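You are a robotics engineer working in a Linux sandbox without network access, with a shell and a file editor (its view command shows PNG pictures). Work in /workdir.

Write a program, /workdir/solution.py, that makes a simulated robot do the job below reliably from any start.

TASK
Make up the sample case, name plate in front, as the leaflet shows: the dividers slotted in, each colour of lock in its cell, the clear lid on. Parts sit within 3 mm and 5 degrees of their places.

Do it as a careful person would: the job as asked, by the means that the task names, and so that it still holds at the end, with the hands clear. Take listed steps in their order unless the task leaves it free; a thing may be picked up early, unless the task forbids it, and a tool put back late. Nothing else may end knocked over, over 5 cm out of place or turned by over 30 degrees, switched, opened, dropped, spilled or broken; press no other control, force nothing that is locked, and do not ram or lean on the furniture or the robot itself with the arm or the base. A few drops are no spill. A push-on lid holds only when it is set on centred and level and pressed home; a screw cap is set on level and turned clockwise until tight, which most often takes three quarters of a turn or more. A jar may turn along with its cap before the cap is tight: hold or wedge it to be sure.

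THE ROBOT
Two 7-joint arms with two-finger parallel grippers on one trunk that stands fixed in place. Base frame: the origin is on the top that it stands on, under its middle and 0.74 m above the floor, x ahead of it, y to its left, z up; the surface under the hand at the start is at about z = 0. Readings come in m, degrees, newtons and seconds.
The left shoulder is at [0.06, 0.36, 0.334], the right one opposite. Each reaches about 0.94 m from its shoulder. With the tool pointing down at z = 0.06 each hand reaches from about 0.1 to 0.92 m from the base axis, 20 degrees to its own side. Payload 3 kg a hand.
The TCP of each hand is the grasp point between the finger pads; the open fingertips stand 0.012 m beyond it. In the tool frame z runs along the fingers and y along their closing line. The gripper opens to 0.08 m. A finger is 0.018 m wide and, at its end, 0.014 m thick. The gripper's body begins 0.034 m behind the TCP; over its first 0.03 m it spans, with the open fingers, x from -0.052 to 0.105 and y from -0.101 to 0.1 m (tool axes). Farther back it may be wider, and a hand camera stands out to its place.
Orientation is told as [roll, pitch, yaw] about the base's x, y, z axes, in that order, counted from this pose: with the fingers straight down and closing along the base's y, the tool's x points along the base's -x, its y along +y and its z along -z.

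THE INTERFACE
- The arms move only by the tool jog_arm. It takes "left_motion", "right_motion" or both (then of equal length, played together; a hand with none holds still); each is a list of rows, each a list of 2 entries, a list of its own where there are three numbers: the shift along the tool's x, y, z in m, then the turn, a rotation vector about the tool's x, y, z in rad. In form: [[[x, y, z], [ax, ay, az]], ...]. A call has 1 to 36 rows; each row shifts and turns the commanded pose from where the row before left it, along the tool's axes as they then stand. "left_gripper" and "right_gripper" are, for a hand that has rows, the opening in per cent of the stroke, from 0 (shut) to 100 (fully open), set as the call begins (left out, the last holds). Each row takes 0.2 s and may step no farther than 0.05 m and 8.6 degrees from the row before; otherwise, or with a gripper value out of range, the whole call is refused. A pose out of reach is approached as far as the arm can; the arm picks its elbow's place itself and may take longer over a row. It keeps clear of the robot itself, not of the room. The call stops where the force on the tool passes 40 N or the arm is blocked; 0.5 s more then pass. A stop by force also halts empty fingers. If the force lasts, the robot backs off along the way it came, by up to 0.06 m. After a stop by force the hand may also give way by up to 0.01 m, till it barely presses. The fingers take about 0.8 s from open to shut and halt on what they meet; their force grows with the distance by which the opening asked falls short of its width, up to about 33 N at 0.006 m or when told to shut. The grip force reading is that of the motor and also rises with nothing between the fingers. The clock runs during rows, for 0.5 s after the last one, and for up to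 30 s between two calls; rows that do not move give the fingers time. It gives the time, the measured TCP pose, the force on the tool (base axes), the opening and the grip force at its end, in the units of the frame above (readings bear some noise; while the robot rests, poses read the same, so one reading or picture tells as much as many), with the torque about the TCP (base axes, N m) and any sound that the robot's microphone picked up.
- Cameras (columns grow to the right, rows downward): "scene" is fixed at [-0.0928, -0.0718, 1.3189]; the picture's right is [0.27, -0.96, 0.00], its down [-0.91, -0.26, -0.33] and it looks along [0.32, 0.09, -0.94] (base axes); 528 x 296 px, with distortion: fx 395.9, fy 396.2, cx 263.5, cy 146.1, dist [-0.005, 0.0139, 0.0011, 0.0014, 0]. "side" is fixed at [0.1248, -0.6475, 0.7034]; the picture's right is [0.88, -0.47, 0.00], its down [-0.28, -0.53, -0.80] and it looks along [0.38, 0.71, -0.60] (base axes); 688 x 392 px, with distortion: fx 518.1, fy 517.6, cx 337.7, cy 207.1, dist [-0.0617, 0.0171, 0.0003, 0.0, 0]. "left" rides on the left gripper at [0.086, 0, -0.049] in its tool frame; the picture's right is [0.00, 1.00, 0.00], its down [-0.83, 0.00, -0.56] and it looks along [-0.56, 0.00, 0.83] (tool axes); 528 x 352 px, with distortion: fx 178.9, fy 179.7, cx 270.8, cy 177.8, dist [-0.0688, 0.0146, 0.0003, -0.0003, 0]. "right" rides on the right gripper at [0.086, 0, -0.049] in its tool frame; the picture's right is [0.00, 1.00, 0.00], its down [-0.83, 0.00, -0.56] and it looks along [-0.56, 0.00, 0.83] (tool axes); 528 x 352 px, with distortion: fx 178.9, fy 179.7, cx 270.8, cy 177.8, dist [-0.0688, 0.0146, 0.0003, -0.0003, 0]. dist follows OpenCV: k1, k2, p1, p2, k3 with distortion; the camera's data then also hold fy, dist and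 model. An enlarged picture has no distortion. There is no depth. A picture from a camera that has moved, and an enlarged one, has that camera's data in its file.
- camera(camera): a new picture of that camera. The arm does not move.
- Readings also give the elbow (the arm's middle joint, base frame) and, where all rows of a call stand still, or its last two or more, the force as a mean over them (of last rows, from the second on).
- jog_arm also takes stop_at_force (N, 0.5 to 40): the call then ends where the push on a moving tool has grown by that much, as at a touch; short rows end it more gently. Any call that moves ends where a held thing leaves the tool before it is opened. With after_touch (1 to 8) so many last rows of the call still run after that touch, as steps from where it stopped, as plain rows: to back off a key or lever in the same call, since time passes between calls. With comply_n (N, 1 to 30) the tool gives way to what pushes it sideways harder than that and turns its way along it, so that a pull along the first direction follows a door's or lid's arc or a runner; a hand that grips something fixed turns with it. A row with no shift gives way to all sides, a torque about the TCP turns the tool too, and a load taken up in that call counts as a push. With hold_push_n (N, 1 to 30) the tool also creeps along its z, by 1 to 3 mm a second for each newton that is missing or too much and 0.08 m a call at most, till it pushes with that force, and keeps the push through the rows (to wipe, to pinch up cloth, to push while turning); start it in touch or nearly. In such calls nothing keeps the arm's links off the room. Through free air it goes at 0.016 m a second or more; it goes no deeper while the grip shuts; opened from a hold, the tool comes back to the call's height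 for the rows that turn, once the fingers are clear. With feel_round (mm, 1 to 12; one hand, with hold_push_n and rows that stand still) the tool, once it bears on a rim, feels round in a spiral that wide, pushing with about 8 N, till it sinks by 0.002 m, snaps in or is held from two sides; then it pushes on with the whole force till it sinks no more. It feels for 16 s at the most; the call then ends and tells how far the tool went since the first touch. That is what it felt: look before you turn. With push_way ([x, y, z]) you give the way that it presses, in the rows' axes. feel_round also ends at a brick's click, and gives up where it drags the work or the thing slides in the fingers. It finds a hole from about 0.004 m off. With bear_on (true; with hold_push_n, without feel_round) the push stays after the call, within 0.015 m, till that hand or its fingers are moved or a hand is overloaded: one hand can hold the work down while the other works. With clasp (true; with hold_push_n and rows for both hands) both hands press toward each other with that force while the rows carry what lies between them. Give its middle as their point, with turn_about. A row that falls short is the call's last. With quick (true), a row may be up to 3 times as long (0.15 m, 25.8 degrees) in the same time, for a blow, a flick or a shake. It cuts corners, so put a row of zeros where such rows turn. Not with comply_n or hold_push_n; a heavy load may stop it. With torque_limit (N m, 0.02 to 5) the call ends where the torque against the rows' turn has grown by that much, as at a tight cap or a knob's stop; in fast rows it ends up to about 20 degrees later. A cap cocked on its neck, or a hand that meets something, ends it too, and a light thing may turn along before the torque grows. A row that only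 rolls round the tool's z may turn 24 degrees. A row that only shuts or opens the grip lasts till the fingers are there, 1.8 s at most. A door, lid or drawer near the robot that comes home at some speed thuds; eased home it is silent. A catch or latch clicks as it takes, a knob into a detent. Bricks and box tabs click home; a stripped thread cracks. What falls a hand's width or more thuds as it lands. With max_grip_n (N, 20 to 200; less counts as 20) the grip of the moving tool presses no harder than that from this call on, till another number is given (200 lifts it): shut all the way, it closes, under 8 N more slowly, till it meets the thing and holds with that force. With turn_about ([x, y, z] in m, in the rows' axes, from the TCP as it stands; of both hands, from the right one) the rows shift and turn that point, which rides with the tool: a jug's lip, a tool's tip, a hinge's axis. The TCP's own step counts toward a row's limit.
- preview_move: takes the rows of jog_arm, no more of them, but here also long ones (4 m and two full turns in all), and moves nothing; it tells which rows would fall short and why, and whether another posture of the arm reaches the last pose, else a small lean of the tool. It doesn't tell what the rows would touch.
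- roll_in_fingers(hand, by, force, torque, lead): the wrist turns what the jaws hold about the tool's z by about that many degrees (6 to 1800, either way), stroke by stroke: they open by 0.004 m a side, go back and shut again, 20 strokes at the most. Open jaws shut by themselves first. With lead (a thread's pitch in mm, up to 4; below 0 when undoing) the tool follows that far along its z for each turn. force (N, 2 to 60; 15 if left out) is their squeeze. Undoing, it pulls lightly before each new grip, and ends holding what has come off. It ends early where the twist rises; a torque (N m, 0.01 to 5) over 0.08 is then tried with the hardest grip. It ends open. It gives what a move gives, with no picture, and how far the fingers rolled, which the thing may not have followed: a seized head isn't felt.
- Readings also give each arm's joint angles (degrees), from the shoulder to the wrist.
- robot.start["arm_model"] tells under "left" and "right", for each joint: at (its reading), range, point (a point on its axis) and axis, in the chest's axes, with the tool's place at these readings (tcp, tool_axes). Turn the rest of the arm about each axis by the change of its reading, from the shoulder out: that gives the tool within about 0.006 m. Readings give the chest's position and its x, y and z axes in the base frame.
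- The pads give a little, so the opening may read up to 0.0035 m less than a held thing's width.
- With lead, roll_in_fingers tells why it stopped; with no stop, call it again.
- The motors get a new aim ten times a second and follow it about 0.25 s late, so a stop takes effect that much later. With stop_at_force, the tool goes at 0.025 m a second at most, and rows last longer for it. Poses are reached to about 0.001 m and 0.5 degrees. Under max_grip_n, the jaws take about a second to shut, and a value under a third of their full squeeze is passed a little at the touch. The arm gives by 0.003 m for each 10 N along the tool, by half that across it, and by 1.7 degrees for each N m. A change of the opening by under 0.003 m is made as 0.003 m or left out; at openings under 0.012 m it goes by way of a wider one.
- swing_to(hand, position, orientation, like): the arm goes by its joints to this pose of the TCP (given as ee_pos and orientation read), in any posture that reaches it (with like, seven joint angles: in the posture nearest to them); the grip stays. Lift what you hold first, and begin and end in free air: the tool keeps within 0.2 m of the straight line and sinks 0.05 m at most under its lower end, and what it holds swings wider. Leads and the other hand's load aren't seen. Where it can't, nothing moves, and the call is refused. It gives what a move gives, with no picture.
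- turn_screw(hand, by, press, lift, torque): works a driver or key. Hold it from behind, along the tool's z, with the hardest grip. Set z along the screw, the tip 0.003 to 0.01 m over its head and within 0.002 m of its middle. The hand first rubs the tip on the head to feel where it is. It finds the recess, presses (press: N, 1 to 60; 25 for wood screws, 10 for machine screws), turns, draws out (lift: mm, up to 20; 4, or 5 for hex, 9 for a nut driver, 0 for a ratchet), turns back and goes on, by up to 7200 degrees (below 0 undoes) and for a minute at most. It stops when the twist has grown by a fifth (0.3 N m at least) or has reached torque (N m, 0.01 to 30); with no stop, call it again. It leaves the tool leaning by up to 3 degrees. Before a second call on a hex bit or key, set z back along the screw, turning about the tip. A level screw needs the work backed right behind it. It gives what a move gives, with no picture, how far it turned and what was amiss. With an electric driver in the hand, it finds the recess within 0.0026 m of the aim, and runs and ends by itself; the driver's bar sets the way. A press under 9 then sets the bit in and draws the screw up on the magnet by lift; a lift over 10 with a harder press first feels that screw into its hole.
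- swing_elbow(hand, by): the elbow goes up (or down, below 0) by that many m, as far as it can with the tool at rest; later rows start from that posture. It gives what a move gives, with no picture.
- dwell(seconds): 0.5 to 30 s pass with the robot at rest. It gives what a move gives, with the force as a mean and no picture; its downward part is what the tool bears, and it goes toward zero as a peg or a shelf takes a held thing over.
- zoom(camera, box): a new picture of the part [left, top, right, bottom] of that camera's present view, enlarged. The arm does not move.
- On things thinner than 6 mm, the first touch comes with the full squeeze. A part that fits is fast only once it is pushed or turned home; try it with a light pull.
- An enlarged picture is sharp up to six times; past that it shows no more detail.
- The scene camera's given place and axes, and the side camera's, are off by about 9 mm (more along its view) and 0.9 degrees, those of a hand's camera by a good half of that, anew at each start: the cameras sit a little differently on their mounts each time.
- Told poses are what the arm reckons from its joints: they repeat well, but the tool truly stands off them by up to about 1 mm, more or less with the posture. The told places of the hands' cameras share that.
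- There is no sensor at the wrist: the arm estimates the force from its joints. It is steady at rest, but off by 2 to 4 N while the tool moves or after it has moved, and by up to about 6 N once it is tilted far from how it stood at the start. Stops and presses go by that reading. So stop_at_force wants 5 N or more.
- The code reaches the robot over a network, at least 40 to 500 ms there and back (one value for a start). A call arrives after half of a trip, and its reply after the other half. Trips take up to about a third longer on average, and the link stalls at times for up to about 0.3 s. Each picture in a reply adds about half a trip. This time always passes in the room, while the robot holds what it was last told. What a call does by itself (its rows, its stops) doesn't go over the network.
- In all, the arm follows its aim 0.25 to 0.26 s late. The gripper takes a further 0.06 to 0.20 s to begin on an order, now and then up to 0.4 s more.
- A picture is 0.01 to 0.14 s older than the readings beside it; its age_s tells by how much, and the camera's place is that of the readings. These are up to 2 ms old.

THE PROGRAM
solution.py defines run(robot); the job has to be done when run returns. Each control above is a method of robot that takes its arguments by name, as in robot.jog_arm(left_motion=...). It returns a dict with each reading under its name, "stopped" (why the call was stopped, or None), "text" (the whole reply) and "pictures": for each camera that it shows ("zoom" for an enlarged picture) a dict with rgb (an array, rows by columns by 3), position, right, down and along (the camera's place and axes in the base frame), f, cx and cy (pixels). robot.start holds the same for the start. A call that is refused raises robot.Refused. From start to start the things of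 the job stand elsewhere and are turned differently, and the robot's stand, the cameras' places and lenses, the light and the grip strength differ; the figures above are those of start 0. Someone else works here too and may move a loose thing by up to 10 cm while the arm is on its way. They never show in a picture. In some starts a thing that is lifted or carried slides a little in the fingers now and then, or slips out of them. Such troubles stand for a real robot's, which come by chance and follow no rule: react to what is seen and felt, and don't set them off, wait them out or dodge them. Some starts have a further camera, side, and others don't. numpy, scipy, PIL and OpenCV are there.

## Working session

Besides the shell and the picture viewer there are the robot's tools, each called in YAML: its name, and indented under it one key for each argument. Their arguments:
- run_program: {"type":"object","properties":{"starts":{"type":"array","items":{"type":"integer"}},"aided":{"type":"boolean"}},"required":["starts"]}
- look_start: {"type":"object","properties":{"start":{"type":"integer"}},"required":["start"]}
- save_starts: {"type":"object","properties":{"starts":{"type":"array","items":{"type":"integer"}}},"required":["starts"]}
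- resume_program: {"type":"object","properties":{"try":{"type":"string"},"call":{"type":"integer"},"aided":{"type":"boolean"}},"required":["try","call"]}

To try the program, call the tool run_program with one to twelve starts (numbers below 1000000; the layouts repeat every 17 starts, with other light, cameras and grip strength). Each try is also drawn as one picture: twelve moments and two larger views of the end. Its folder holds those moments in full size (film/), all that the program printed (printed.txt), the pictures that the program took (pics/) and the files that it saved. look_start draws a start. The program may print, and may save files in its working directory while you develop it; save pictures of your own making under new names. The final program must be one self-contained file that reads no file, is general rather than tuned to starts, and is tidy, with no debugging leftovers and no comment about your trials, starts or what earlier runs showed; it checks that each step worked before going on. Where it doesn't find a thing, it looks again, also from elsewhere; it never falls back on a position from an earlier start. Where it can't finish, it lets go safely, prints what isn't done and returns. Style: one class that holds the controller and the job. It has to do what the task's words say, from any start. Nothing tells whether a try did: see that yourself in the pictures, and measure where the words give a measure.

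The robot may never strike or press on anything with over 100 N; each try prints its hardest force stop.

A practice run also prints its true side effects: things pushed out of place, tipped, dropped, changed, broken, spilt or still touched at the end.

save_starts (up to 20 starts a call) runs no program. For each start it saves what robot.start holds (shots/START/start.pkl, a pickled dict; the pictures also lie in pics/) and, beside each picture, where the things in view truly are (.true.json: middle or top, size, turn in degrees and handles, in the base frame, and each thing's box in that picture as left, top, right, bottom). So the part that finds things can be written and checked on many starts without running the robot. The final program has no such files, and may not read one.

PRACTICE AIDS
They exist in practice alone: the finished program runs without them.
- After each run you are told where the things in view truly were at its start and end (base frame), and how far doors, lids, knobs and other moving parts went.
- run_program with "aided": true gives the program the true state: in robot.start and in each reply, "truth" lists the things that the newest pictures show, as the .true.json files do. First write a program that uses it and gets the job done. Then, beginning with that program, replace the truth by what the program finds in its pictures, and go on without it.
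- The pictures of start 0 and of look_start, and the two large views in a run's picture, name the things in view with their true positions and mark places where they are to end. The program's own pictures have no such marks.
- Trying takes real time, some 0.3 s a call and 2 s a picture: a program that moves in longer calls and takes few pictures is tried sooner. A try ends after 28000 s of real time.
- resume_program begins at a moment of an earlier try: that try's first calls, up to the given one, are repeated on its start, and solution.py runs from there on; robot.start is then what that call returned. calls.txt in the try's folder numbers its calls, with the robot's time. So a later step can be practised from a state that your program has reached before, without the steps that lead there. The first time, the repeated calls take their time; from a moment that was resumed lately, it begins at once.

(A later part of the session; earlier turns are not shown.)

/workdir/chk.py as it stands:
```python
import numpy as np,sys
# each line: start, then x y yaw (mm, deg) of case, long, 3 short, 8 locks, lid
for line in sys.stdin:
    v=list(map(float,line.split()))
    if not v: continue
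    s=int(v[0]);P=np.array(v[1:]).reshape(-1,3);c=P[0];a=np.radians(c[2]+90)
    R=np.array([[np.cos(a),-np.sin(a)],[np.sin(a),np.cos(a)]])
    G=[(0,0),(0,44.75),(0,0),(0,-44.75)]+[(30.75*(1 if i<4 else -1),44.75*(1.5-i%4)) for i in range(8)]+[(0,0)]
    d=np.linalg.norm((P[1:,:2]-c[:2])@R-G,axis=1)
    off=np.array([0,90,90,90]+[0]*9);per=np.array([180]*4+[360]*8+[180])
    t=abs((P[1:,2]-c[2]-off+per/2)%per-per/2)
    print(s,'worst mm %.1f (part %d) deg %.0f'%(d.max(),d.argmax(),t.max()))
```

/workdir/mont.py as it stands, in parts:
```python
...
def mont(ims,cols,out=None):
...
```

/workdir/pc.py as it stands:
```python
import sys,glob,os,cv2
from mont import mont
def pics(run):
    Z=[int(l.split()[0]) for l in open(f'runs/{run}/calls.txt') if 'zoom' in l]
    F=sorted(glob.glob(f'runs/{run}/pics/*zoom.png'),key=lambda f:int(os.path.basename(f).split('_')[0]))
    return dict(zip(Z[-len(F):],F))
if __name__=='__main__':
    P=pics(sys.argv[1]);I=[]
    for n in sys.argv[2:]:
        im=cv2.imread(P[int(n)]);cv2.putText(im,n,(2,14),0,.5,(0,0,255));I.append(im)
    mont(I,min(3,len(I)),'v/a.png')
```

run_program:
  starts: [154,146,161,162,164,165,166,167,168,169,170,171]

```text
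start 154: the program ran to its end; ended at 1285 s after 668 calls; force stops 0; side effects: none; picture: runs/069_start154/film.png
truly, at the start (base frame, m): sample case middle [0.264, -0.045, 0.019], turned -75.0 degrees; long divider middle [0.494, 0.172, 0.017], turned -100.0 degrees; short divider middle [0.399, 0.188, 0.017], turned -100.0 degrees; short divider middle [0.43, 0.183, 0.017], turned -100.0 degrees; short divider middle [0.462, 0.178, 0.017], turned -100.0 degrees; red sample lock middle [0.497, -0.031, 0.009], turned -85.0 degrees; orange sample lock middle [0.425, -0.079, 0.009], turned -95.0 degrees; yellow sample lock middle [0.467, -0.198, 0.009], turned -68.0 degrees; green sample lock middle [0.422, 0.081, 0.009], turned -87.0 degrees; blue sample lock middle [0.353, -0.206, 0.009], turned -69.0 degrees; purple sample lock middle [0.5, -0.127, 0.009], turned -127.0 degrees; white sample lock middle [0.399, -0.016, 0.009], turned -84.0 degrees; black sample lock middle [0.504, 0.037, 0.009], turned -117.0 degrees; clear case lid middle [0.233, 0.192, 0.012], turned -104.0 degrees; sample leaflet middle [0.649, 0.046, 0.133], turned -90.0 degrees; large spring middle [0.43, -0.283, 0.021], turned -90.0 degrees
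truly, at the end (base frame, m): sample case middle [0.265, -0.078, 0.019], turned -71.0 degrees; long divider middle [0.265, -0.078, 0.018], turned -71.0 degrees; short divider middle [0.25, -0.036, 0.018], turned -161.0 degrees; short divider middle [0.265, -0.078, 0.018], turned -161.0 degrees; short divider middle [0.28, -0.121, 0.018], turned -161.0 degrees; red sample lock middle [0.273, -0.004, 0.015], turned -71.0 degrees; orange sample lock middle [0.287, -0.047, 0.015], turned -71.0 degrees; yellow sample lock middle [0.301, -0.089, 0.015], turned -71.0 degrees; green sample lock middle [0.317, -0.131, 0.015], turned -71.0 degrees; blue sample lock middle [0.214, -0.025, 0.015], turned -71.0 degrees; purple sample lock middle [0.229, -0.067, 0.015], turned -71.0 degrees; white sample lock middle [0.243, -0.11, 0.015], turned -71.0 degrees; black sample lock middle [0.258, -0.152, 0.015], turned -71.0 degrees; clear case lid middle [0.265, -0.077, 0.042], turned -71.0 degrees; large spring middle [0.43, -0.467, 0.021], turned -90.0 degrees; large plunger middle [0.49, -0.511, 0.023], turned -90.0 degrees
The case is made up.

start 146: the program ran to its end; ended at 1039 s after 541 calls; force stops 0; side effects: none; picture: runs/069_start146/film.png
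truly, at the start (base frame, m): sample case middle [0.236, -0.065, 0.019], turned -103.0 degrees; long divider middle [0.375, 0.194, 0.017], turned -107.0 degrees; short divider middle [0.283, 0.223, 0.017], turned -107.0 degrees; short divider middle [0.314, 0.213, 0.017], turned -107.0 degrees; short divider middle [0.345, 0.204, 0.017], turned -107.0 degrees; red sample lock middle [0.442, -0.021, 0.009], turned -81.0 degrees; orange sample lock middle [0.386, -0.07, 0.009], turned -92.0 degrees; yellow sample lock middle [0.488, -0.177, 0.009], turned -85.0 degrees; green sample lock middle [0.301, 0.102, 0.009], turned -103.0 degrees; blue sample lock middle [0.381, -0.191, 0.009], turned -101.0 degrees; purple sample lock middle [0.451, -0.119, 0.009], turned -96.0 degrees; white sample lock middle [0.371, 0.012, 0.009], turned -82.0 degrees; black sample lock middle [0.446, 0.089, 0.009], turned -85.0 degrees; clear case lid middle [0.122, 0.178, 0.012], turned -114.0 degrees; sample leaflet middle [0.591, 0.068, 0.133], turned -89.0 degrees; lock leaflet middle [0.589, -0.42, 0.133], turned -90.0 degrees
truly, at the end (base frame, m): sample case middle [0.228, -0.065, 0.019], turned -106.0 degrees; long divider middle [0.229, -0.066, 0.018], turned -106.0 degrees; short divider middle [0.241, -0.022, 0.018], turned 164.0 degrees; short divider middle [0.229, -0.066, 0.018], turned 165.0 degrees; short divider middle [0.217, -0.109, 0.018], turned -15.0 degrees; red sample lock middle [0.277, -0.01, 0.015], turned -106.0 degrees; orange sample lock middle [0.265, -0.052, 0.015], turned -105.0 degrees; yellow sample lock middle [0.252, -0.095, 0.015], turned -105.0 degrees; green sample lock middle [0.24, -0.139, 0.015], turned -106.0 degrees; blue sample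 lock middle [0.217, 0.007, 0.015], turned -106.0 degrees; purple sample lock middle [0.206, -0.036, 0.015], turned -106.0 degrees; white sample lock middle [0.194, -0.079, 0.015], turned -105.0 degrees; black sample lock middle [0.18, -0.122, 0.015], turned -105.0 degrees; clear case lid middle [0.228, -0.065, 0.042], turned -105.0 degrees; large plunger middle [0.44, -0.511, 0.023], turned -90.0 degrees; large spring middle [0.38, -0.467, 0.021], turned -90.0 degrees
The case is made up.

start 161: the program ran to its end; ended at 952 s after 495 calls; force stops 1, the hardest at 40 N; side effects: none; picture: runs/069_start161/film.png
truly, at the start (base frame, m): sample case middle [0.28, 0.01, 0.019], turned -111.0 degrees; long divider middle [0.498, 0.272, 0.017], turned -82.0 degrees; short divider middle [0.403, 0.258, 0.017], turned -82.0 degrees; short divider middle [0.435, 0.262, 0.017], turned -82.0 degrees; short divider middle [0.467, 0.267, 0.017], turned -82.0 degrees; red sample lock middle [0.503, 0.083, 0.009], turned -84.0 degrees; orange sample lock middle [0.423, 0.028, 0.009], turned -80.0 degrees; yellow sample lock middle [0.487, -0.1, 0.009], turned -71.0 degrees; green sample lock middle [0.424, 0.155, 0.009], turned -99.0 degrees; blue sample lock middle [0.456, -0.044, 0.009], turned -93.0 degrees; purple sample lock middle [0.495, 0.026, 0.009], turned -96.0 degrees; white sample lock middle [0.429, 0.083, 0.009], turned -82.0 degrees; black sample lock middle [0.503, 0.145, 0.009], turned -96.0 degrees; clear case lid middle [0.301, 0.314, 0.012], turned -91.0 degrees; sample leaflet middle [0.639, 0.16, 0.133], turned -90.0 degrees; divider holder middle [0.451, 0.265, 0.007], turned -82.0 degrees
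truly, at the end (base frame, m): sample case middle [0.279, 0.011, 0.019], turned -111.0 degrees; long divider middle [0.28, 0.011, 0.018], turned -111.0 degrees; short divider middle [0.295, 0.052, 0.018], turned 159.0 degrees; short divider middle [0.28, 0.011, 0.018], turned 159.0 degrees; short divider middle [0.264, -0.031, 0.018], turned 159.0 degrees; red sample lock middle [0.331, 0.062, 0.015], turned -111.0 degrees; orange sample lock middle [0.316, 0.021, 0.015], turned -112.0 degrees; yellow sample lock middle [0.3, -0.02, 0.015], turned -110.0 degrees; green sample lock middle [0.284, -0.063, 0.015], turned -112.0 degrees; blue sample lock middle [0.275, 0.085, 0.015], turned -111.0 degrees; purple sample lock middle [0.259, 0.043, 0.015], turned -111.0 degrees; white sample lock middle [0.243, 0.001, 0.015], turned -111.0 degrees; black sample lock middle [0.227, -0.041, 0.015], turned -111.0 degrees; clear case lid middle [0.28, 0.011, 0.042], turned -111.0 degrees; return spring middle [0.46, -0.625, 0.023], turned -90.0 degrees; return spring middle [0.46, -0.69, 0.023], turned -90.0 degrees
The case is made up.

start 162: the program ran to its end; ended at 1472 s after 663 calls; force stops 0; side effects: none; picture: runs/069_start162/film.png
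truly, at the start (base frame, m): sample case middle [0.226, 0.009, 0.019], turned -85.0 degrees; long divider middle [0.459, 0.283, 0.017], turned -95.0 degrees; short divider middle [0.364, 0.292, 0.017], turned -95.0 degrees; short divider middle [0.396, 0.289, 0.017], turned -95.0 degrees; short divider middle [0.428, 0.286, 0.017], turned -95.0 degrees; red sample lock middle [0.444, 0.038, 0.009], turned -82.0 degrees; orange sample lock middle [0.308, -0.132, 0.009], turned -77.0 degrees; yellow sample lock middle [0.385, -0.032, 0.009], turned -74.0 degrees; green sample lock middle [0.38, 0.116, 0.009], turned -82.0 degrees; blue sample lock middle [0.418, -0.111, 0.009], turned -71.0 degrees; purple sample lock middle [0.453, -0.029, 0.009], turned -93.0 degrees; white sample lock middle [0.352, 0.046, 0.009], turned -97.0 degrees; black sample lock middle [0.39, 0.188, 0.009], turned -99.0 degrees; clear case lid middle [0.22, 0.251, 0.012], turned -108.0 degrees; large spring middle [0.38, -0.233, 0.021], turned -90.0 degrees; sample leaflet middle [0.595, 0.103, 0.133], turned -89.0 degrees
truly, at the end (base frame, m): sample case middle [0.226, 0.009, 0.019], turned -85.0 degrees; long divider middle [0.227, 0.009, 0.018], turned -85.0 degrees; short divider middle [0.223, 0.053, 0.018], turned -175.0 degrees; short divider middle [0.227, 0.009, 0.018], turned -175.0 degrees; short divider middle [0.23, -0.036, 0.018], turned -175.0 degrees; red sample lock middle [0.252, 0.078, 0.015], turned -86.0 degrees; orange sample lock middle [0.255, 0.033, 0.015], turned -85.0 degrees; yellow sample lock middle [0.259, -0.01, 0.015], turned -85.0 degrees; green sample lock middle [0.263, -0.056, 0.015], turned -85.0 degrees; blue sample lock middle [0.19,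 0.073, 0.015], turned -86.0 degrees; purple sample lock middle [0.194, 0.028, 0.015], turned -86.0 degrees; white sample lock middle [0.198, -0.016, 0.015], turned -86.0 degrees; black sample lock middle [0.201, -0.061, 0.015], turned -86.0 degrees; clear case lid middle [0.226, 0.009, 0.042], turned -85.0 degrees; large plunger middle [0.44, -0.461, 0.023], turned -90.0 degrees; return spring middle [0.41, -0.675, 0.023], turned -90.0 degrees
lay in the yellow lock: it slipped out of the fingers
lay in the green lock: it slipped out of the fingers
put the lid on: the right hand does not get there
The case is made up.

start 164: the program ran to its end; ended at 990 s after 448 calls; force stops 0; side effects: none; picture: runs/069_start164/film.png
truly, at the start (base frame, m): sample case middle [0.283, -0.036, 0.019], turned -89.0 degrees; long divider middle [0.457, 0.275, 0.017], turned -113.0 degrees; short divider middle [0.369, 0.312, 0.017], turned -113.0 degrees; short divider middle [0.398, 0.3, 0.017], turned -113.0 degrees; short divider middle [0.428, 0.287, 0.017], turned -113.0 degrees; red sample lock middle [0.501, 0.03, 0.009], turned -89.0 degrees; orange sample lock middle [0.401, -0.019, 0.009], turned -94.0 degrees; yellow sample lock middle [0.503, -0.091, 0.009], turned -87.0 degrees; green sample lock middle [0.432, 0.124, 0.009], turned -69.0 degrees; blue sample lock middle [0.413, -0.118, 0.009], turned 144.0 degrees; purple sample lock middle [0.498, -0.149, 0.009], turned -92.0 degrees; white sample lock middle [0.432, 0.059, 0.009], turned -107.0 degrees; black sample lock middle [0.503, 0.095, 0.009], turned -96.0 degrees; clear case lid middle [0.225, 0.221, 0.012], turned -95.0 degrees; lock leaflet middle [0.639, -0.37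, 0.133], turned -90.0 degrees; sample leaflet middle [0.639, 0.11, 0.133], turned -90.0 degrees
truly, at the end (base frame, m): sample case middle [0.283, -0.036, 0.019], turned -89.0 degrees; long divider middle [0.284, -0.036, 0.018], turned -89.0 degrees; short divider middle [0.283, 0.009, 0.018], turned -179.0 degrees; short divider middle [0.284, -0.035, 0.018], turned -179.0 degrees; short divider middle [0.284, -0.08, 0.018], turned -179.0 degrees; red sample lock middle [0.312, 0.032, 0.015], turned -89.0 degrees; orange sample lock middle [0.314, -0.013, 0.015], turned -90.0 degrees; yellow sample lock middle [0.315, -0.058, 0.015], turned -88.0 degrees; green sample lock middle [0.315, -0.102, 0.015], turned -90.0 degrees; blue sample lock middle [0.252, 0.031, 0.015], turned -89.0 degrees; purple sample lock middle [0.253, -0.013, 0.015], turned -89.0 degrees; white sample lock middle [0.252, -0.058, 0.015], turned -90.0 degrees; black sample lock middle [0.254, -0.103, 0.015], turned -89.0 degrees; clear case lid middle [0.284, -0.036, 0.042], turned -89.0 degrees; large plunger middle [0.49, -0.461, 0.023], turned -90.0 degrees; large spring middle [0.43, -0.417, 0.021], turned -90.0 degrees
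The case is made up.

start 165: the program ran to its end; ended at 1116 s after 468 calls; force stops 1, the hardest at 40 N; side effects: none; picture: runs/069_start165/film.png
truly, at the start (base frame, m): sample case middle [0.268, -0.05, 0.019], turned -79.0 degrees; long divider middle [0.492, 0.188, 0.017], turned -89.0 degrees; short divider middle [0.396, 0.186, 0.017], turned -89.0 degrees; short divider middle [0.428, 0.186, 0.017], turned -89.0 degrees; short divider middle [0.46, 0.187, 0.017], turned -89.0 degrees; red sample lock middle [0.504, -0.02, 0.009], turned -86.0 degrees; orange sample lock middle [0.367, -0.204, 0.009], turned -99.0 degrees; yellow sample lock middle [0.428, -0.073, 0.009], turned -74.0 degrees; green sample lock middle [0.397, 0.087, 0.009], turned -102.0 degrees; blue sample lock middle [0.446, -0.148, 0.009], turned -107.0 degrees; purple sample lock middle [0.502, -0.073, 0.009], turned -92.0 degrees; white sample lock middle [0.429, 0.012, 0.009], turned -93.0 degrees; black sample lock middle [0.502, 0.066, 0.009], turned -90.0 degrees; clear case lid middle [0.284, 0.227, 0.012], turned -81.0 degrees; large spring middle [0.43, -0.283, 0.021], turned -90.0 degrees; large spring middle [0.43, -0.329, 0.021], turned -90.0 degrees
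truly, at the end (base frame, m): sample case middle [0.269, -0.05, 0.019], turned -79.0 degrees; long divider middle [0.269, -0.05, 0.018], turned -79.0 degrees; short divider middle [0.261, -0.006, 0.018], turned -169.0 degrees; short divider middle [0.269, -0.05, 0.018], turned -169.0 degrees; short divider middle [0.277, -0.094, 0.018], turned -169.0 degrees; red sample lock middle [0.285, 0.021, 0.015], turned -80.0 degrees; orange sample lock middle [0.294, -0.022, 0.015], turned -79.0 degrees; yellow sample lock middle [0.303, -0.066, 0.015], turned -79.0 degrees; green sample lock middle [0.312, -0.11, 0.015], turned -79.0 degrees; blue sample lock middle [0.226, 0.01, 0.015], turned -79.0 degrees; purple sample lock middle [0.234, -0.034, 0.015], turned -79.0 degrees; white sample lock middle [0.244, -0.077, 0.015], turned -79.0 degrees; black sample lock middle [0.251, -0.122, 0.015], turned -79.0 degrees; clear case lid middle [0.27, -0.049, 0.042], turned -79.0 degrees; large spring middle [0.43, -0.467, 0.021], turned -90.0 degrees; large plunger middle [0.49, -0.511, 0.023], turned -90.0 degrees
The case is made up.

start 166: the program ran to its end; ended at 1248 s after 547 calls; force stops 0; side effects: none; picture: runs/069_start166/film.png
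truly, at the start (base frame, m): sample case middle [0.271, 0.014, 0.019], turned -105.0 degrees; long divider middle [0.492, 0.288, 0.017], turned -89.0 degrees; short divider middle [0.396, 0.286, 0.017], turned -89.0 degrees; short divider middle [0.428, 0.287, 0.017], turned -89.0 degrees; short divider middle [0.46, 0.288, 0.017], turned -89.0 degrees; red sample lock middle [0.503, 0.083, 0.009], turned -84.0 degrees; orange sample lock middle [0.427, 0.017, 0.009], turned -98.0 degrees; yellow sample lock middle [0.415, -0.1, 0.009], turned -121.0 degrees; green sample lock middle [0.435, 0.155, 0.009], turned 93.0 degrees; blue sample lock middle [0.461, -0.041, 0.009], turned -84.0 degrees; purple sample lock middle [0.496, 0.024, 0.009], turned -89.0 degrees; white sample lock middle [0.436, 0.107, 0.009], turned -87.0 degrees; black sample lock middle [0.502, 0.138, 0.009], turned -98.0 degrees; clear case lid middle [0.239, 0.315, 0.012], turned -52.0 degrees; divider holder middle [0.444, 0.287, 0.007], turned -89.0 degrees; large spring middle [0.43, -0.183, 0.021], turned -90.0 degrees
truly, at the end (base frame, m): sample case middle [0.271, 0.015, 0.019], turned -105.0 degrees; long divider middle [0.272, 0.015, 0.018], turned -105.0 degrees; short divider middle [0.283, 0.058, 0.018], turned 165.0 degrees; short divider middle [0.272, 0.015, 0.018], turned 165.0 degrees; short divider middle [0.26, -0.029, 0.018], turned 165.0 degrees; red sample lock middle [0.318, 0.072, 0.015], turned -105.0 degrees; orange sample lock middle [0.307, 0.029, 0.015], turned -105.0 degrees; yellow sample lock middle [0.296, -0.015, 0.015], turned -105.0 degrees; green sample lock middle [0.285, -0.057, 0.015], turned -105.0 degrees; blue sample lock middle [0.259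, 0.088, 0.015], turned -105.0 degrees; purple sample lock middle [0.247, 0.045, 0.015], turned -105.0 degrees; white sample lock middle [0.235, 0.001, 0.015], turned -105.0 degrees; black sample lock middle [0.224, -0.042, 0.015], turned -105.0 degrees; clear case lid middle [0.272, 0.014, 0.042], turned -105.0 degrees; return spring middle [0.46, -0.625, 0.023], turned -90.0 degrees; return spring middle [0.46, -0.69, 0.023], turned -90.0 degrees
lay in the red lock: the fingers met something on the way down
The case is made up.

start 167: the program ran to its end; ended at 1026 s after 480 calls; force stops 0; side effects: none; picture: runs/069_start167/film.png
truly, at the start (base frame, m): sample case middle [0.251, 0.063, 0.019], turned -95.0 degrees; long divider middle [0.492, 0.324, 0.017], turned -103.0 degrees; short divider middle [0.398, 0.345, 0.017], turned -103.0 degrees; short divider middle [0.429, 0.338, 0.017], turned -103.0 degrees; short divider middle [0.46, 0.331, 0.017], turned -103.0 degrees; red sample lock middle [0.502, 0.078, 0.009], turned -90.0 degrees; orange sample lock middle [0.316, -0.086, 0.009], turned -87.0 degrees; yellow sample lock middle [0.416, 0.019, 0.009], turned -75.0 degrees; green sample lock middle [0.425, 0.142, 0.009], turned -104.0 degrees; blue sample lock middle [0.418, -0.114, 0.009], turned -71.0 degrees; purple sample lock middle [0.498, -0.044, 0.009], turned -92.0 degrees; white sample lock middle [0.421, 0.077, 0.009], turned -85.0 degrees; black sample lock middle [0.414, 0.22, 0.009], turned -118.0 degrees; clear case lid middle [0.274, 0.334, 0.012], turned 103.0 degrees; divider holder middle [0.445, 0.334, 0.007], turned -103.0 degrees; sample leaflet middle [0.646, 0.149, 0.133], turned -89.0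 degrees
truly, at the end (base frame, m): sample case middle [0.251, 0.062, 0.019], turned -95.0 degrees; long divider middle [0.252, 0.062, 0.018], turned 85.0 degrees; short divider middle [0.256, 0.107, 0.018], turned 175.0 degrees; short divider middle [0.252, 0.062, 0.018], turned 175.0 degrees; short divider middle [0.248, 0.018, 0.018], turned 174.0 degrees; red sample lock middle [0.289, 0.127, 0.015], turned -96.0 degrees; orange sample lock middle [0.285, 0.081, 0.015], turned -95.0 degrees; yellow sample lock middle [0.28, 0.036, 0.015], turned -95.0 degrees; green sample lock middle [0.277, -0.008, 0.015], turned -96.0 degrees; blue sample lock middle [0.227, 0.132, 0.015], turned -96.0 degrees; purple sample lock middle [0.222, 0.088, 0.015], turned -96.0 degrees; white sample lock middle [0.218, 0.044, 0.015], turned -96.0 degrees; black sample lock middle [0.214, -0.001, 0.015], turned -97.0 degrees; clear case lid middle [0.252, 0.063, 0.042], turned 85.0 degrees; return spring middle [0.46, -0.625, 0.023], turned -90.0 degrees; return spring middle [0.46, -0.69, 0.023], turned -90.0 degrees
lay in the orange lock: it slipped out of the fingers
lay in the orange lock: the lock is not where it was
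The case is made up.

start 168: the program ran to its end; ended at 2082 s after 906 calls; force stops 0; side effects: none; picture: runs/069_start168/film.png
truly, at the start (base frame, m): sample case middle [0.295, 0.008, 0.019], turned -88.0 degrees; long divider middle [0.497, 0.321, 0.017], turned -87.0 degrees; short divider middle [0.401, 0.316, 0.017], turned -87.0 degrees; short divider middle [0.433, 0.318, 0.017], turned -87.0 degrees; short divider middle [0.465, 0.32, 0.017], turned -87.0 degrees; red sample lock middle [0.5, 0.081, 0.009], turned -86.0 degrees; orange sample lock middle [0.425, 0.018, 0.009], turned -84.0 degrees; yellow sample lock middle [0.503, -0.041, 0.009], turned -87.0 degrees; green sample lock middle [0.403, 0.191, 0.009], turned -85.0 degrees; blue sample lock middle [0.424, -0.061, 0.009], turned 32.0 degrees; purple sample lock middle [0.495, 0.009, 0.009], turned -103.0 degrees; white sample lock middle [0.428, 0.1, 0.009], turned -73.0 degrees; black sample lock middle [0.498, 0.186, 0.009], turned -97.0 degrees; clear case lid middle [0.268, 0.303, 0.012], turned -112.0 degrees; sample leaflet middle [0.639, 0.16, 0.133], turned -90.0 degrees; divider holder middle [0.449, 0.319, 0.007], turned -87.0 degrees
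truly, at the end (base frame, m): sample case middle [0.296, 0.011, 0.019], turned -88.0 degrees; long divider middle [0.296, 0.011, 0.018], turned -88.0 degrees; short divider middle [0.295, 0.055, 0.018], turned 2.0 degrees; short divider middle [0.296, 0.011, 0.018], turned 2.0 degrees; short divider middle [0.34, 0.085, 0.05], turned -43.0 degrees; red sample lock middle [0.5, 0.081, 0.009], turned -86.0 degrees; orange sample lock middle [0.425, 0.018, 0.009], turned -84.0 degrees; yellow sample lock middle [0.503, -0.041, 0.009], turned -87.0 degrees; green sample lock middle [0.403, 0.191, 0.009], turned -85.0 degrees; blue sample lock middle [0.424, -0.061, 0.009], turned 32.0 degrees; purple sample lock middle [0.495, 0.009, 0.009], turned -103.0 degrees; white sample lock middle [0.428, 0.1, 0.009], turned -73.0 degrees; black sample lock middle [0.498, 0.186, 0.009], turned -97.0 degrees; clear case lid middle [0.26, 0.303, 0.012], turned -109.0 degrees; return spring middle [0.46, -0.625, 0.023], turned -90.0 degrees; return spring middle [0.46, -0.69, 0.023], turned -90.0 degrees
slot in divider 3: it slipped out of the fingers
slot in divider 3: it slipped out of the fingers
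slot in divider 4: it slipped out of the fingers
slot in divider 4: the fingers did not get hold of the fallen divider
slot in divider 4: the divider does not go into its slots
slot in divider 4: the divider does not go into its slots
slot in divider 4: the divider does not go into its slots
slot in divider 4: the divider does not go into its slots
slot in divider 4: the divider does not go into its slots
slot in divider 4: the divider does not go into its slots
slot in divider 4: the divider does not go into its slots
slot in divider 4: the divider does not go into its slots
Not done: slot in divider 4, lay in the red lock, lay in the orange lock, lay in the yellow lock, lay in the green lock, lay in the blue lock, lay in the purple lock, lay in the white lock, lay in the black lock, put the lid on.

start 169: the program ran to its end; ended at 803 s after 411 calls; force stops 0; side effects: none; picture: runs/069_start169/film.png
truly, at the start (base frame, m): sample case middle [0.277, -0.08, 0.019], turned -84.0 degrees; long divider middle [0.465, 0.238, 0.017], turned -97.0 degrees; short divider middle [0.37, 0.25, 0.017], turned -97.0 degrees; short divider middle [0.402, 0.246, 0.017], turned -97.0 degrees; short divider middle [0.433, 0.242, 0.017], turned -97.0 degrees; red sample lock middle [0.503, -0.017, 0.009], turned -84.0 degrees; orange sample lock middle [0.433, -0.077, 0.009], turned -92.0 degrees; yellow sample lock middle [0.486, -0.215, 0.009], turned -119.0 degrees; green sample lock middle [0.382, 0.093, 0.009], turned -76.0 degrees; blue sample lock middle [0.397, -0.165, 0.009], turned -175.0 degrees; purple sample lock middle [0.47, -0.148, 0.009], turned -118.0 degrees; white sample lock middle [0.424, 0.009, 0.009], turned -101.0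 degrees; black sample lock middle [0.47, 0.093, 0.009], turned -78.0 degrees; clear case lid middle [0.243, 0.193, 0.012], turned -74.0 degrees; lock leaflet middle [0.639, -0.42, 0.133], turned -90.0 degrees; sample leaflet middle [0.639, 0.06, 0.133], turned -90.0 degrees
truly, at the end (base frame, m): sample case middle [0.277, -0.08, 0.019], turned -84.0 degrees; long divider middle [0.277, -0.08, 0.018], turned -84.0 degrees; short divider middle [0.273, -0.035, 0.018], turned -174.0 degrees; short divider middle [0.277, -0.08, 0.018], turned -174.0 degrees; short divider middle [0.282, -0.125, 0.018], turned -174.0 degrees; red sample lock middle [0.3, -0.009, 0.015], turned -84.0 degrees; orange sample lock middle [0.306, -0.053, 0.015], turned -82.0 degrees; yellow sample lock middle [0.311, -0.099, 0.015], turned -84.0 degrees; green sample lock middle [0.316, -0.144, 0.015], turned -84.0 degrees; blue sample lock middle [0.239, -0.016, 0.015], turned -84.0 degrees; purple sample lock middle [0.244, -0.061, 0.015], turned -84.0 degrees; white sample lock middle [0.248, -0.106, 0.015], turned -84.0 degrees; black sample lock middle [0.253, -0.149, 0.015], turned -83.0 degrees; clear case lid middle [0.278, -0.079, 0.042], turned -84.0 degrees; large spring middle [0.43, -0.467, 0.021], turned -90.0 degrees; large plunger middle [0.49, -0.511, 0.023], turned -90.0 degrees
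The case is made up.

start 170: the program ran to its end; ended at 1012 s after 408 calls; force stops 0; side effects: none; picture: runs/069_start170/film.png
truly, at the start (base frame, m): sample case middle [0.29, -0.077, 0.019], turned -104.0 degrees; long divider middle [0.488, 0.178, 0.017], turned -76.0 degrees; short divider middle [0.395, 0.155, 0.017], turned -76.0 degrees; short divider middle [0.426, 0.163, 0.017], turned -76.0 degrees; short divider middle [0.457, 0.17, 0.017], turned -76.0 degrees; red sample lock middle [0.5, -0.02, 0.009], turned -81.0 degrees; orange sample lock middle [0.426, -0.084, 0.009], turned -99.0 degrees; yellow sample lock middle [0.495, -0.176, 0.009], turned 24.0 degrees; green sample lock middle [0.427, 0.046, 0.009], turned 40.0 degrees; blue sample lock middle [0.426, -0.189, 0.009], turned -102.0 degrees; purple sample lock middle [0.5, -0.105, 0.009], turned -86.0 degrees; white sample lock middle [0.425, -0.017, 0.009], turned -81.0 degrees; black sample lock middle [0.495, 0.055, 0.009], turned -94.0 degrees; clear case lid middle [0.274, 0.222, 0.012], turned -75.0 degrees; sample leaflet middle [0.639, 0.06, 0.133], turned -90.0 degrees; lock leaflet middle [0.639, -0.42, 0.133], turned -90.0 degrees
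truly, at the end (base frame, m): sample case middle [0.291, -0.077, 0.019], turned -104.0 degrees; long divider middle [0.291, -0.078, 0.018], turned -104.0 degrees; short divider middle [0.302, -0.034, 0.018], turned 166.0 degrees; short divider middle [0.291, -0.077, 0.018], turned 166.0 degrees; short divider middle [0.281, -0.121, 0.018], turned 166.0 degrees; red sample lock middle [0.337, -0.02, 0.015], turned -105.0 degrees; orange sample lock middle [0.326, -0.063, 0.015], turned -105.0 degrees; yellow sample lock middle [0.315, -0.107, 0.015], turned -104.0 degrees; green sample lock middle [0.305, -0.15, 0.015], turned -105.0 degrees; blue sample lock middle [0.277, -0.005, 0.015], turned -105.0 degrees; purple sample lock middle [0.267, -0.048, 0.015], turned -104.0 degrees; white sample lock middle [0.255, -0.092, 0.015], turned -104.0 degrees; black sample lock middle [0.245, -0.135, 0.015], turned -104.0 degrees; clear case lid middle [0.292, -0.078, 0.042], turned -104.0 degrees; large spring middle [0.43, -0.467, 0.021], turned -90.0 degrees; large plunger middle [0.49, -0.511, 0.023], turned -90.0 degrees
The case is made up.

start 171: the program ran to its end; ended at 1095 s after 506 calls; force stops 0; side effects: none; picture: runs/069_start171/film.png
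truly, at the start (base frame, m): sample case middle [0.264, -0.045, 0.019], turned -76.0 degrees; long divider middle [0.494, 0.172, 0.017], turned -100.0 degrees; short divider middle [0.399, 0.188, 0.017], turned -100.0 degrees; short divider middle [0.43, 0.183, 0.017], turned -100.0 degrees; short divider middle [0.462, 0.177, 0.017], turned -100.0 degrees; red sample lock middle [0.497, -0.031, 0.009], turned -85.0 degrees; orange sample lock middle [0.425, -0.079, 0.009], turned -95.0 degrees; yellow sample lock middle [0.467, -0.198, 0.009], turned -68.0 degrees; green sample lock middle [0.422, 0.081, 0.009], turned -88.0 degrees; blue sample lock middle [0.353, -0.206, 0.009], turned -69.0 degrees; purple sample lock middle [0.5, -0.127, 0.009], turned -127.0 degrees; white sample lock middle [0.399, -0.016, 0.009], turned -84.0 degrees; black sample lock middle [0.504, 0.037, 0.009], turned -117.0 degrees; clear case lid middle [0.233, 0.192, 0.012], turned -104.0 degrees; sample leaflet middle [0.649, 0.046, 0.133], turned -90.0 degrees; divider holder middle [0.446, 0.18, 0.007], turned -100.0 degrees
truly, at the end (base frame, m): sample case middle [0.257, -0.045, 0.019], turned -73.0 degrees; long divider middle [0.258, -0.045, 0.018], turned -73.0 degrees; short divider middle [0.244, -0.003, 0.018], turned -163.0 degrees; short divider middle [0.258, -0.046, 0.018], turned -163.0 degrees; short divider middle [0.271, -0.088, 0.018], turned -163.0 degrees; red sample lock middle [0.268, 0.027, 0.015], turned -74.0 degrees; orange sample lock middle [0.28, -0.016, 0.015], turned -73.0 degrees; yellow sample lock middle [0.294, -0.058, 0.015], turned -74.0 degrees; green sample lock middle [0.307, -0.099, 0.015], turned -72.0 degrees; blue sample lock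 middle [0.208, 0.01, 0.015], turned -74.0 degrees; purple sample lock middle [0.222, -0.034, 0.015], turned -74.0 degrees; white sample lock middle [0.235, -0.075, 0.015], turned -73.0 degrees; black sample lock middle [0.247, -0.118, 0.015], turned -73.0 degrees; clear case lid middle [0.258, -0.046, 0.042], turned -73.0 degrees; large spring middle [0.43, -0.467, 0.021], turned -90.0 degrees; large plunger middle [0.49, -0.511, 0.023], turned -90.0 degrees
The case is made up.
```

```bash
cd /workdir && cat > r069.txt <<'E'
154 265 -78 -71 265 -78 -71 250 -36 -161 265 -78 -161 280 -121 -161 273 -4 -71 287 -47 -71 301 -89 -71 317 -131 -71 214 -25 -71 229 -67 -71 243 -110 -71 258 -152 -71 265 -77 -71
146 228 -65 -106 229 -66 -106 241 -22 164 229 -66 165 217 -109 -15 277 -10 -106 265 -52 -105 252 -95 -105 240 -139 -106 217 7 -106 206 -36 -106 194 -79 -105 180 -122 -105 228 -65 -105
161 279 11 -111 280 11 -111 295 52 159 280 11 159 264 -31 159 331 62 -111 316 21 -112 300 -20 -110 284 -63 -112 275 85 -111 259 43 -111 243 1 -111 227 -41 -111 280 11 -111
162 226 9 -85 227 9 -85 223 53 -175 227 9 -175 230 -36 -175 252 78 -86 255 33 -85 259 -10 -85 263 -56 -85 190 73 -86 194 28 -86 198 -16 -86 201 -61 -86 226 9 -85
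164 283 -36 -89 284 -36 -89 283 9 -179 284 -35 -179 284 -80 -179 312 32 -89 314 -13 -90 315 -58 -88 315 -102 -90 252 31 -89 253 -13 -89 252 -58 -90 254 -103 -89 284 -36 -89
165 269 -50 -79 269 -50 -79 261 -6 -169 269 -50 -169 277 -94 -169 285 21 -80 294 -22 -79 303 -66 -79 312 -110 -79 226 10 -79 234 -34 -79 244 -77 -79 251 -122 -79 270 -49 -79
166 271 15 -105 272 15 -105 283 58 165 272 15 165 260 -29 165 318 72 -105 307 29 -105 296 -15 -105 285 -57 -105 259 88 -105 247 45 -105 235 1 -105 224 -42 -105 272 14 -105
167 251 62 -95 252 62 85 256 107 175 252 62 175 248 18 174 289 127 -96 285 81 -95 280 36 -95 277 -8 -96 227 132 -96 222 88 -96 218 44 -96 214 -1 -97 252 63 85
169 277 -80 -84 277 -80 -84 273 -35 -174 277 -80 -174 282 -125 -174 300 -9 -84 306 -53 -82 311 -99 -84 316 -144 -84 239 -16 -84 244 -61 -84 248 -106 -84 253 -149 -83 278 -79 -84
170 291 -77 -104 291 -78 -104 302 -34 166 291 -77 166 281 -121 166 337 -20 -105 326 -63 -105 315 -107 -104 305 -150 -105 277 -5 -105 267 -48 -104 255 -92 -104 245 -135 -104 292 -78 -104
171 257 -45 -73 258 -45 -73 244 -3 -163 258 -46 -163 271 -88 -163 268 27 -74 280 -16 -73 294 -58 -74 307 -99 -72 208 10 -74 222 -34 -74 235 -75 -73 247 -118 -73 258 -46 -73
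E
python3 chk.py < r069.txt; awk '$1>=80 && $1<=420 && $4!="jog_arm"{printf "%s:%s ",$1,substr($4,1,2)}' runs/069_start168/calls.txt; cat mont.py; cat > sheet.py <<'E'
import sys,cv2
from pc import pics
from mont import mont
P=pics(sys.argv[1]);a,b=map(int,sys.argv[2:4]);I=[]
for n in sorted(P):
    if a<=n<=b:
        im=cv2.resize(cv2.imread(P[n]),(222,148),interpolation=cv2.INTER_AREA);cv2.putText(im,str(n),(2,14),0,.5,(0,0,255));I.append(im)
mont(I,8,'v/a.png')
E
python3 sheet.py 069_start168 215 400
```

```text
154 worst mm 1.2 (part 7) deg 0
146 worst mm 2.0 (part 10) deg 1
161 worst mm 1.1 (part 3) deg 1
162 worst mm 1.3 (part 4) deg 1
164 worst mm 1.6 (part 9) deg 1
165 worst mm 1.6 (part 4) deg 1
166 worst mm 1.9 (part 7) deg 0
167 worst mm 1.7 (part 4) deg 2
169 worst mm 1.7 (part 5) deg 2
170 worst mm 1.4 (part 12) deg 1
171 worst mm 1.7 (part 4) deg 1
81:zo 83:sw 85:zo 87:zo 93:zo 94:zo 103:zo 105:sw 107:zo 109:zo 114:dw 115:dw 118:sw 120:zo 122:zo 124:zo 126:zo 128:zo 130:zo 132:zo 137:dw 138:dw 141:sw 143:zo 145:zo 147:zo 149:zo 151:zo 153:zo 159:zo 160:zo 164:dw 168:zo 170:sw 172:zo 174:zo 180:dw 181:dw 183:sw 185:zo 187:zo 189:zo 191:zo 194:dw 196:dw 198:dw 203:sw 205:zo 207:zo 209:zo 211:zo 214:dw 216:dw 220:zo 223:dw 225:dw 230:zo 233:zo 240:zo 241:zo 247:dw 249:dw 252:zo 253:zo 259:dw 261:dw 264:zo 265:zo 271:dw 273:dw 276:zo 277:zo 283:dw 285:dw 296:sw 298:zo 300:zo 302:zo 309:zo 312:dw 314:dw 318:zo 321:zo 330:zo 331:zo 334:dw 336:dw 339:zo 340:zo 346:dw 348:dw 351:zo 352:zo 358:dw 360:dw 363:zo 364:zo 370:dw 372:dw 383:sw 385:zo 387:zo 389:zo 391:zo 393:zo 400:zo 403:dw 405:dw 409:zo 412:zo import sys,cv2,numpy as np
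def mont(ims,cols,out=None):
    H=max(i.shape[0] for i in ims);W=max(i.shape[1] for i in ims)
    rows=(len(ims)+cols-1)//cols
    M=np.zeros((rows*H,cols*W,3),np.uint8)
    for k,i in enumerate(ims):
        if i.ndim==2: i=np.dstack([i]*3)
        M[k//cols*H:k//cols*H+i.shape[0],k%cols*W:k%cols*W+i.shape[1]]=i
    if out: cv2.imwrite(out,M)
    return M
if __name__=='__main__':
    mont([cv2.imread(f) for f in sys.argv[3:]],int(sys.argv[2]),sys.argv[1])
```

View /workdir/v/a.png

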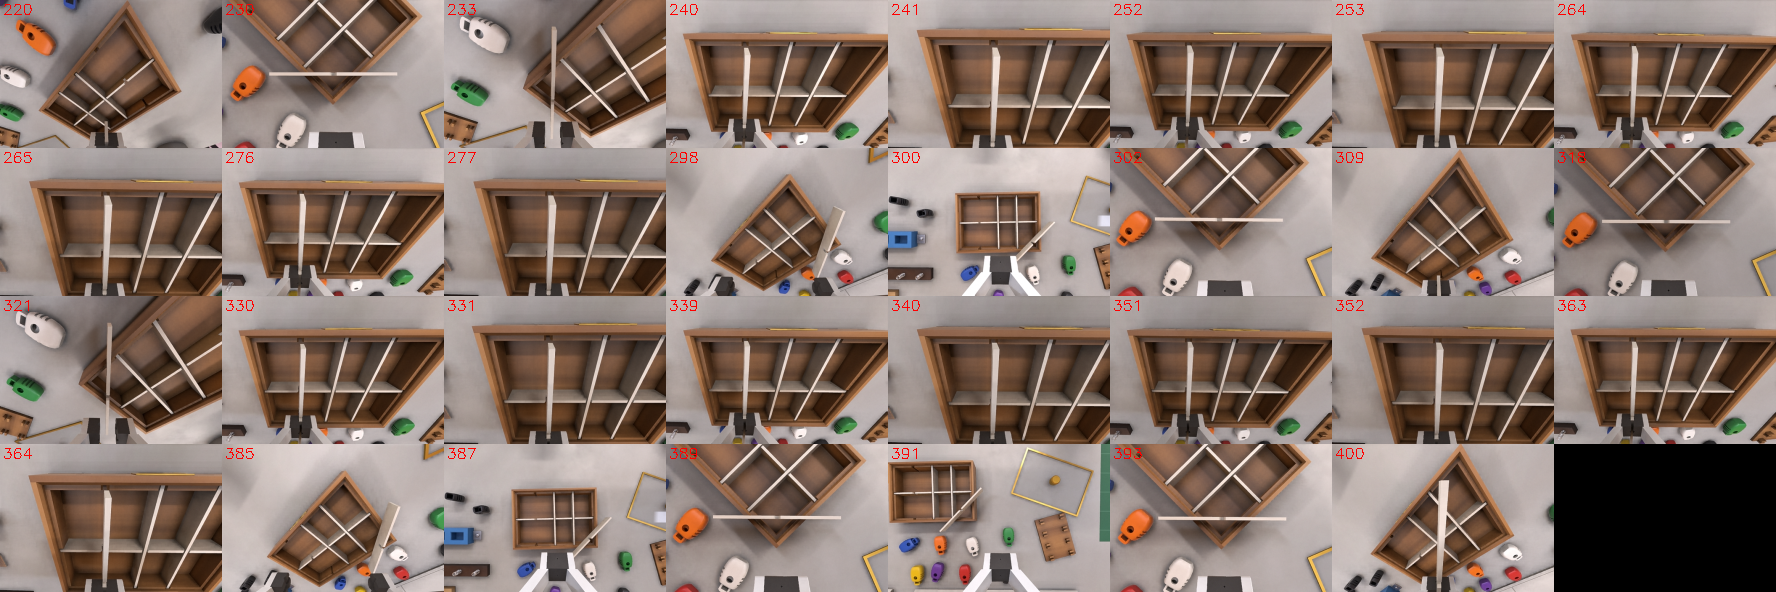

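```bash
cd /workdir && python3 sheet.py 069_start154 150 620 && python3 -c "
import cv2;print(cv2.imread('v/a.png').shape)"
```

```text
(1776, 1776, 3)
```

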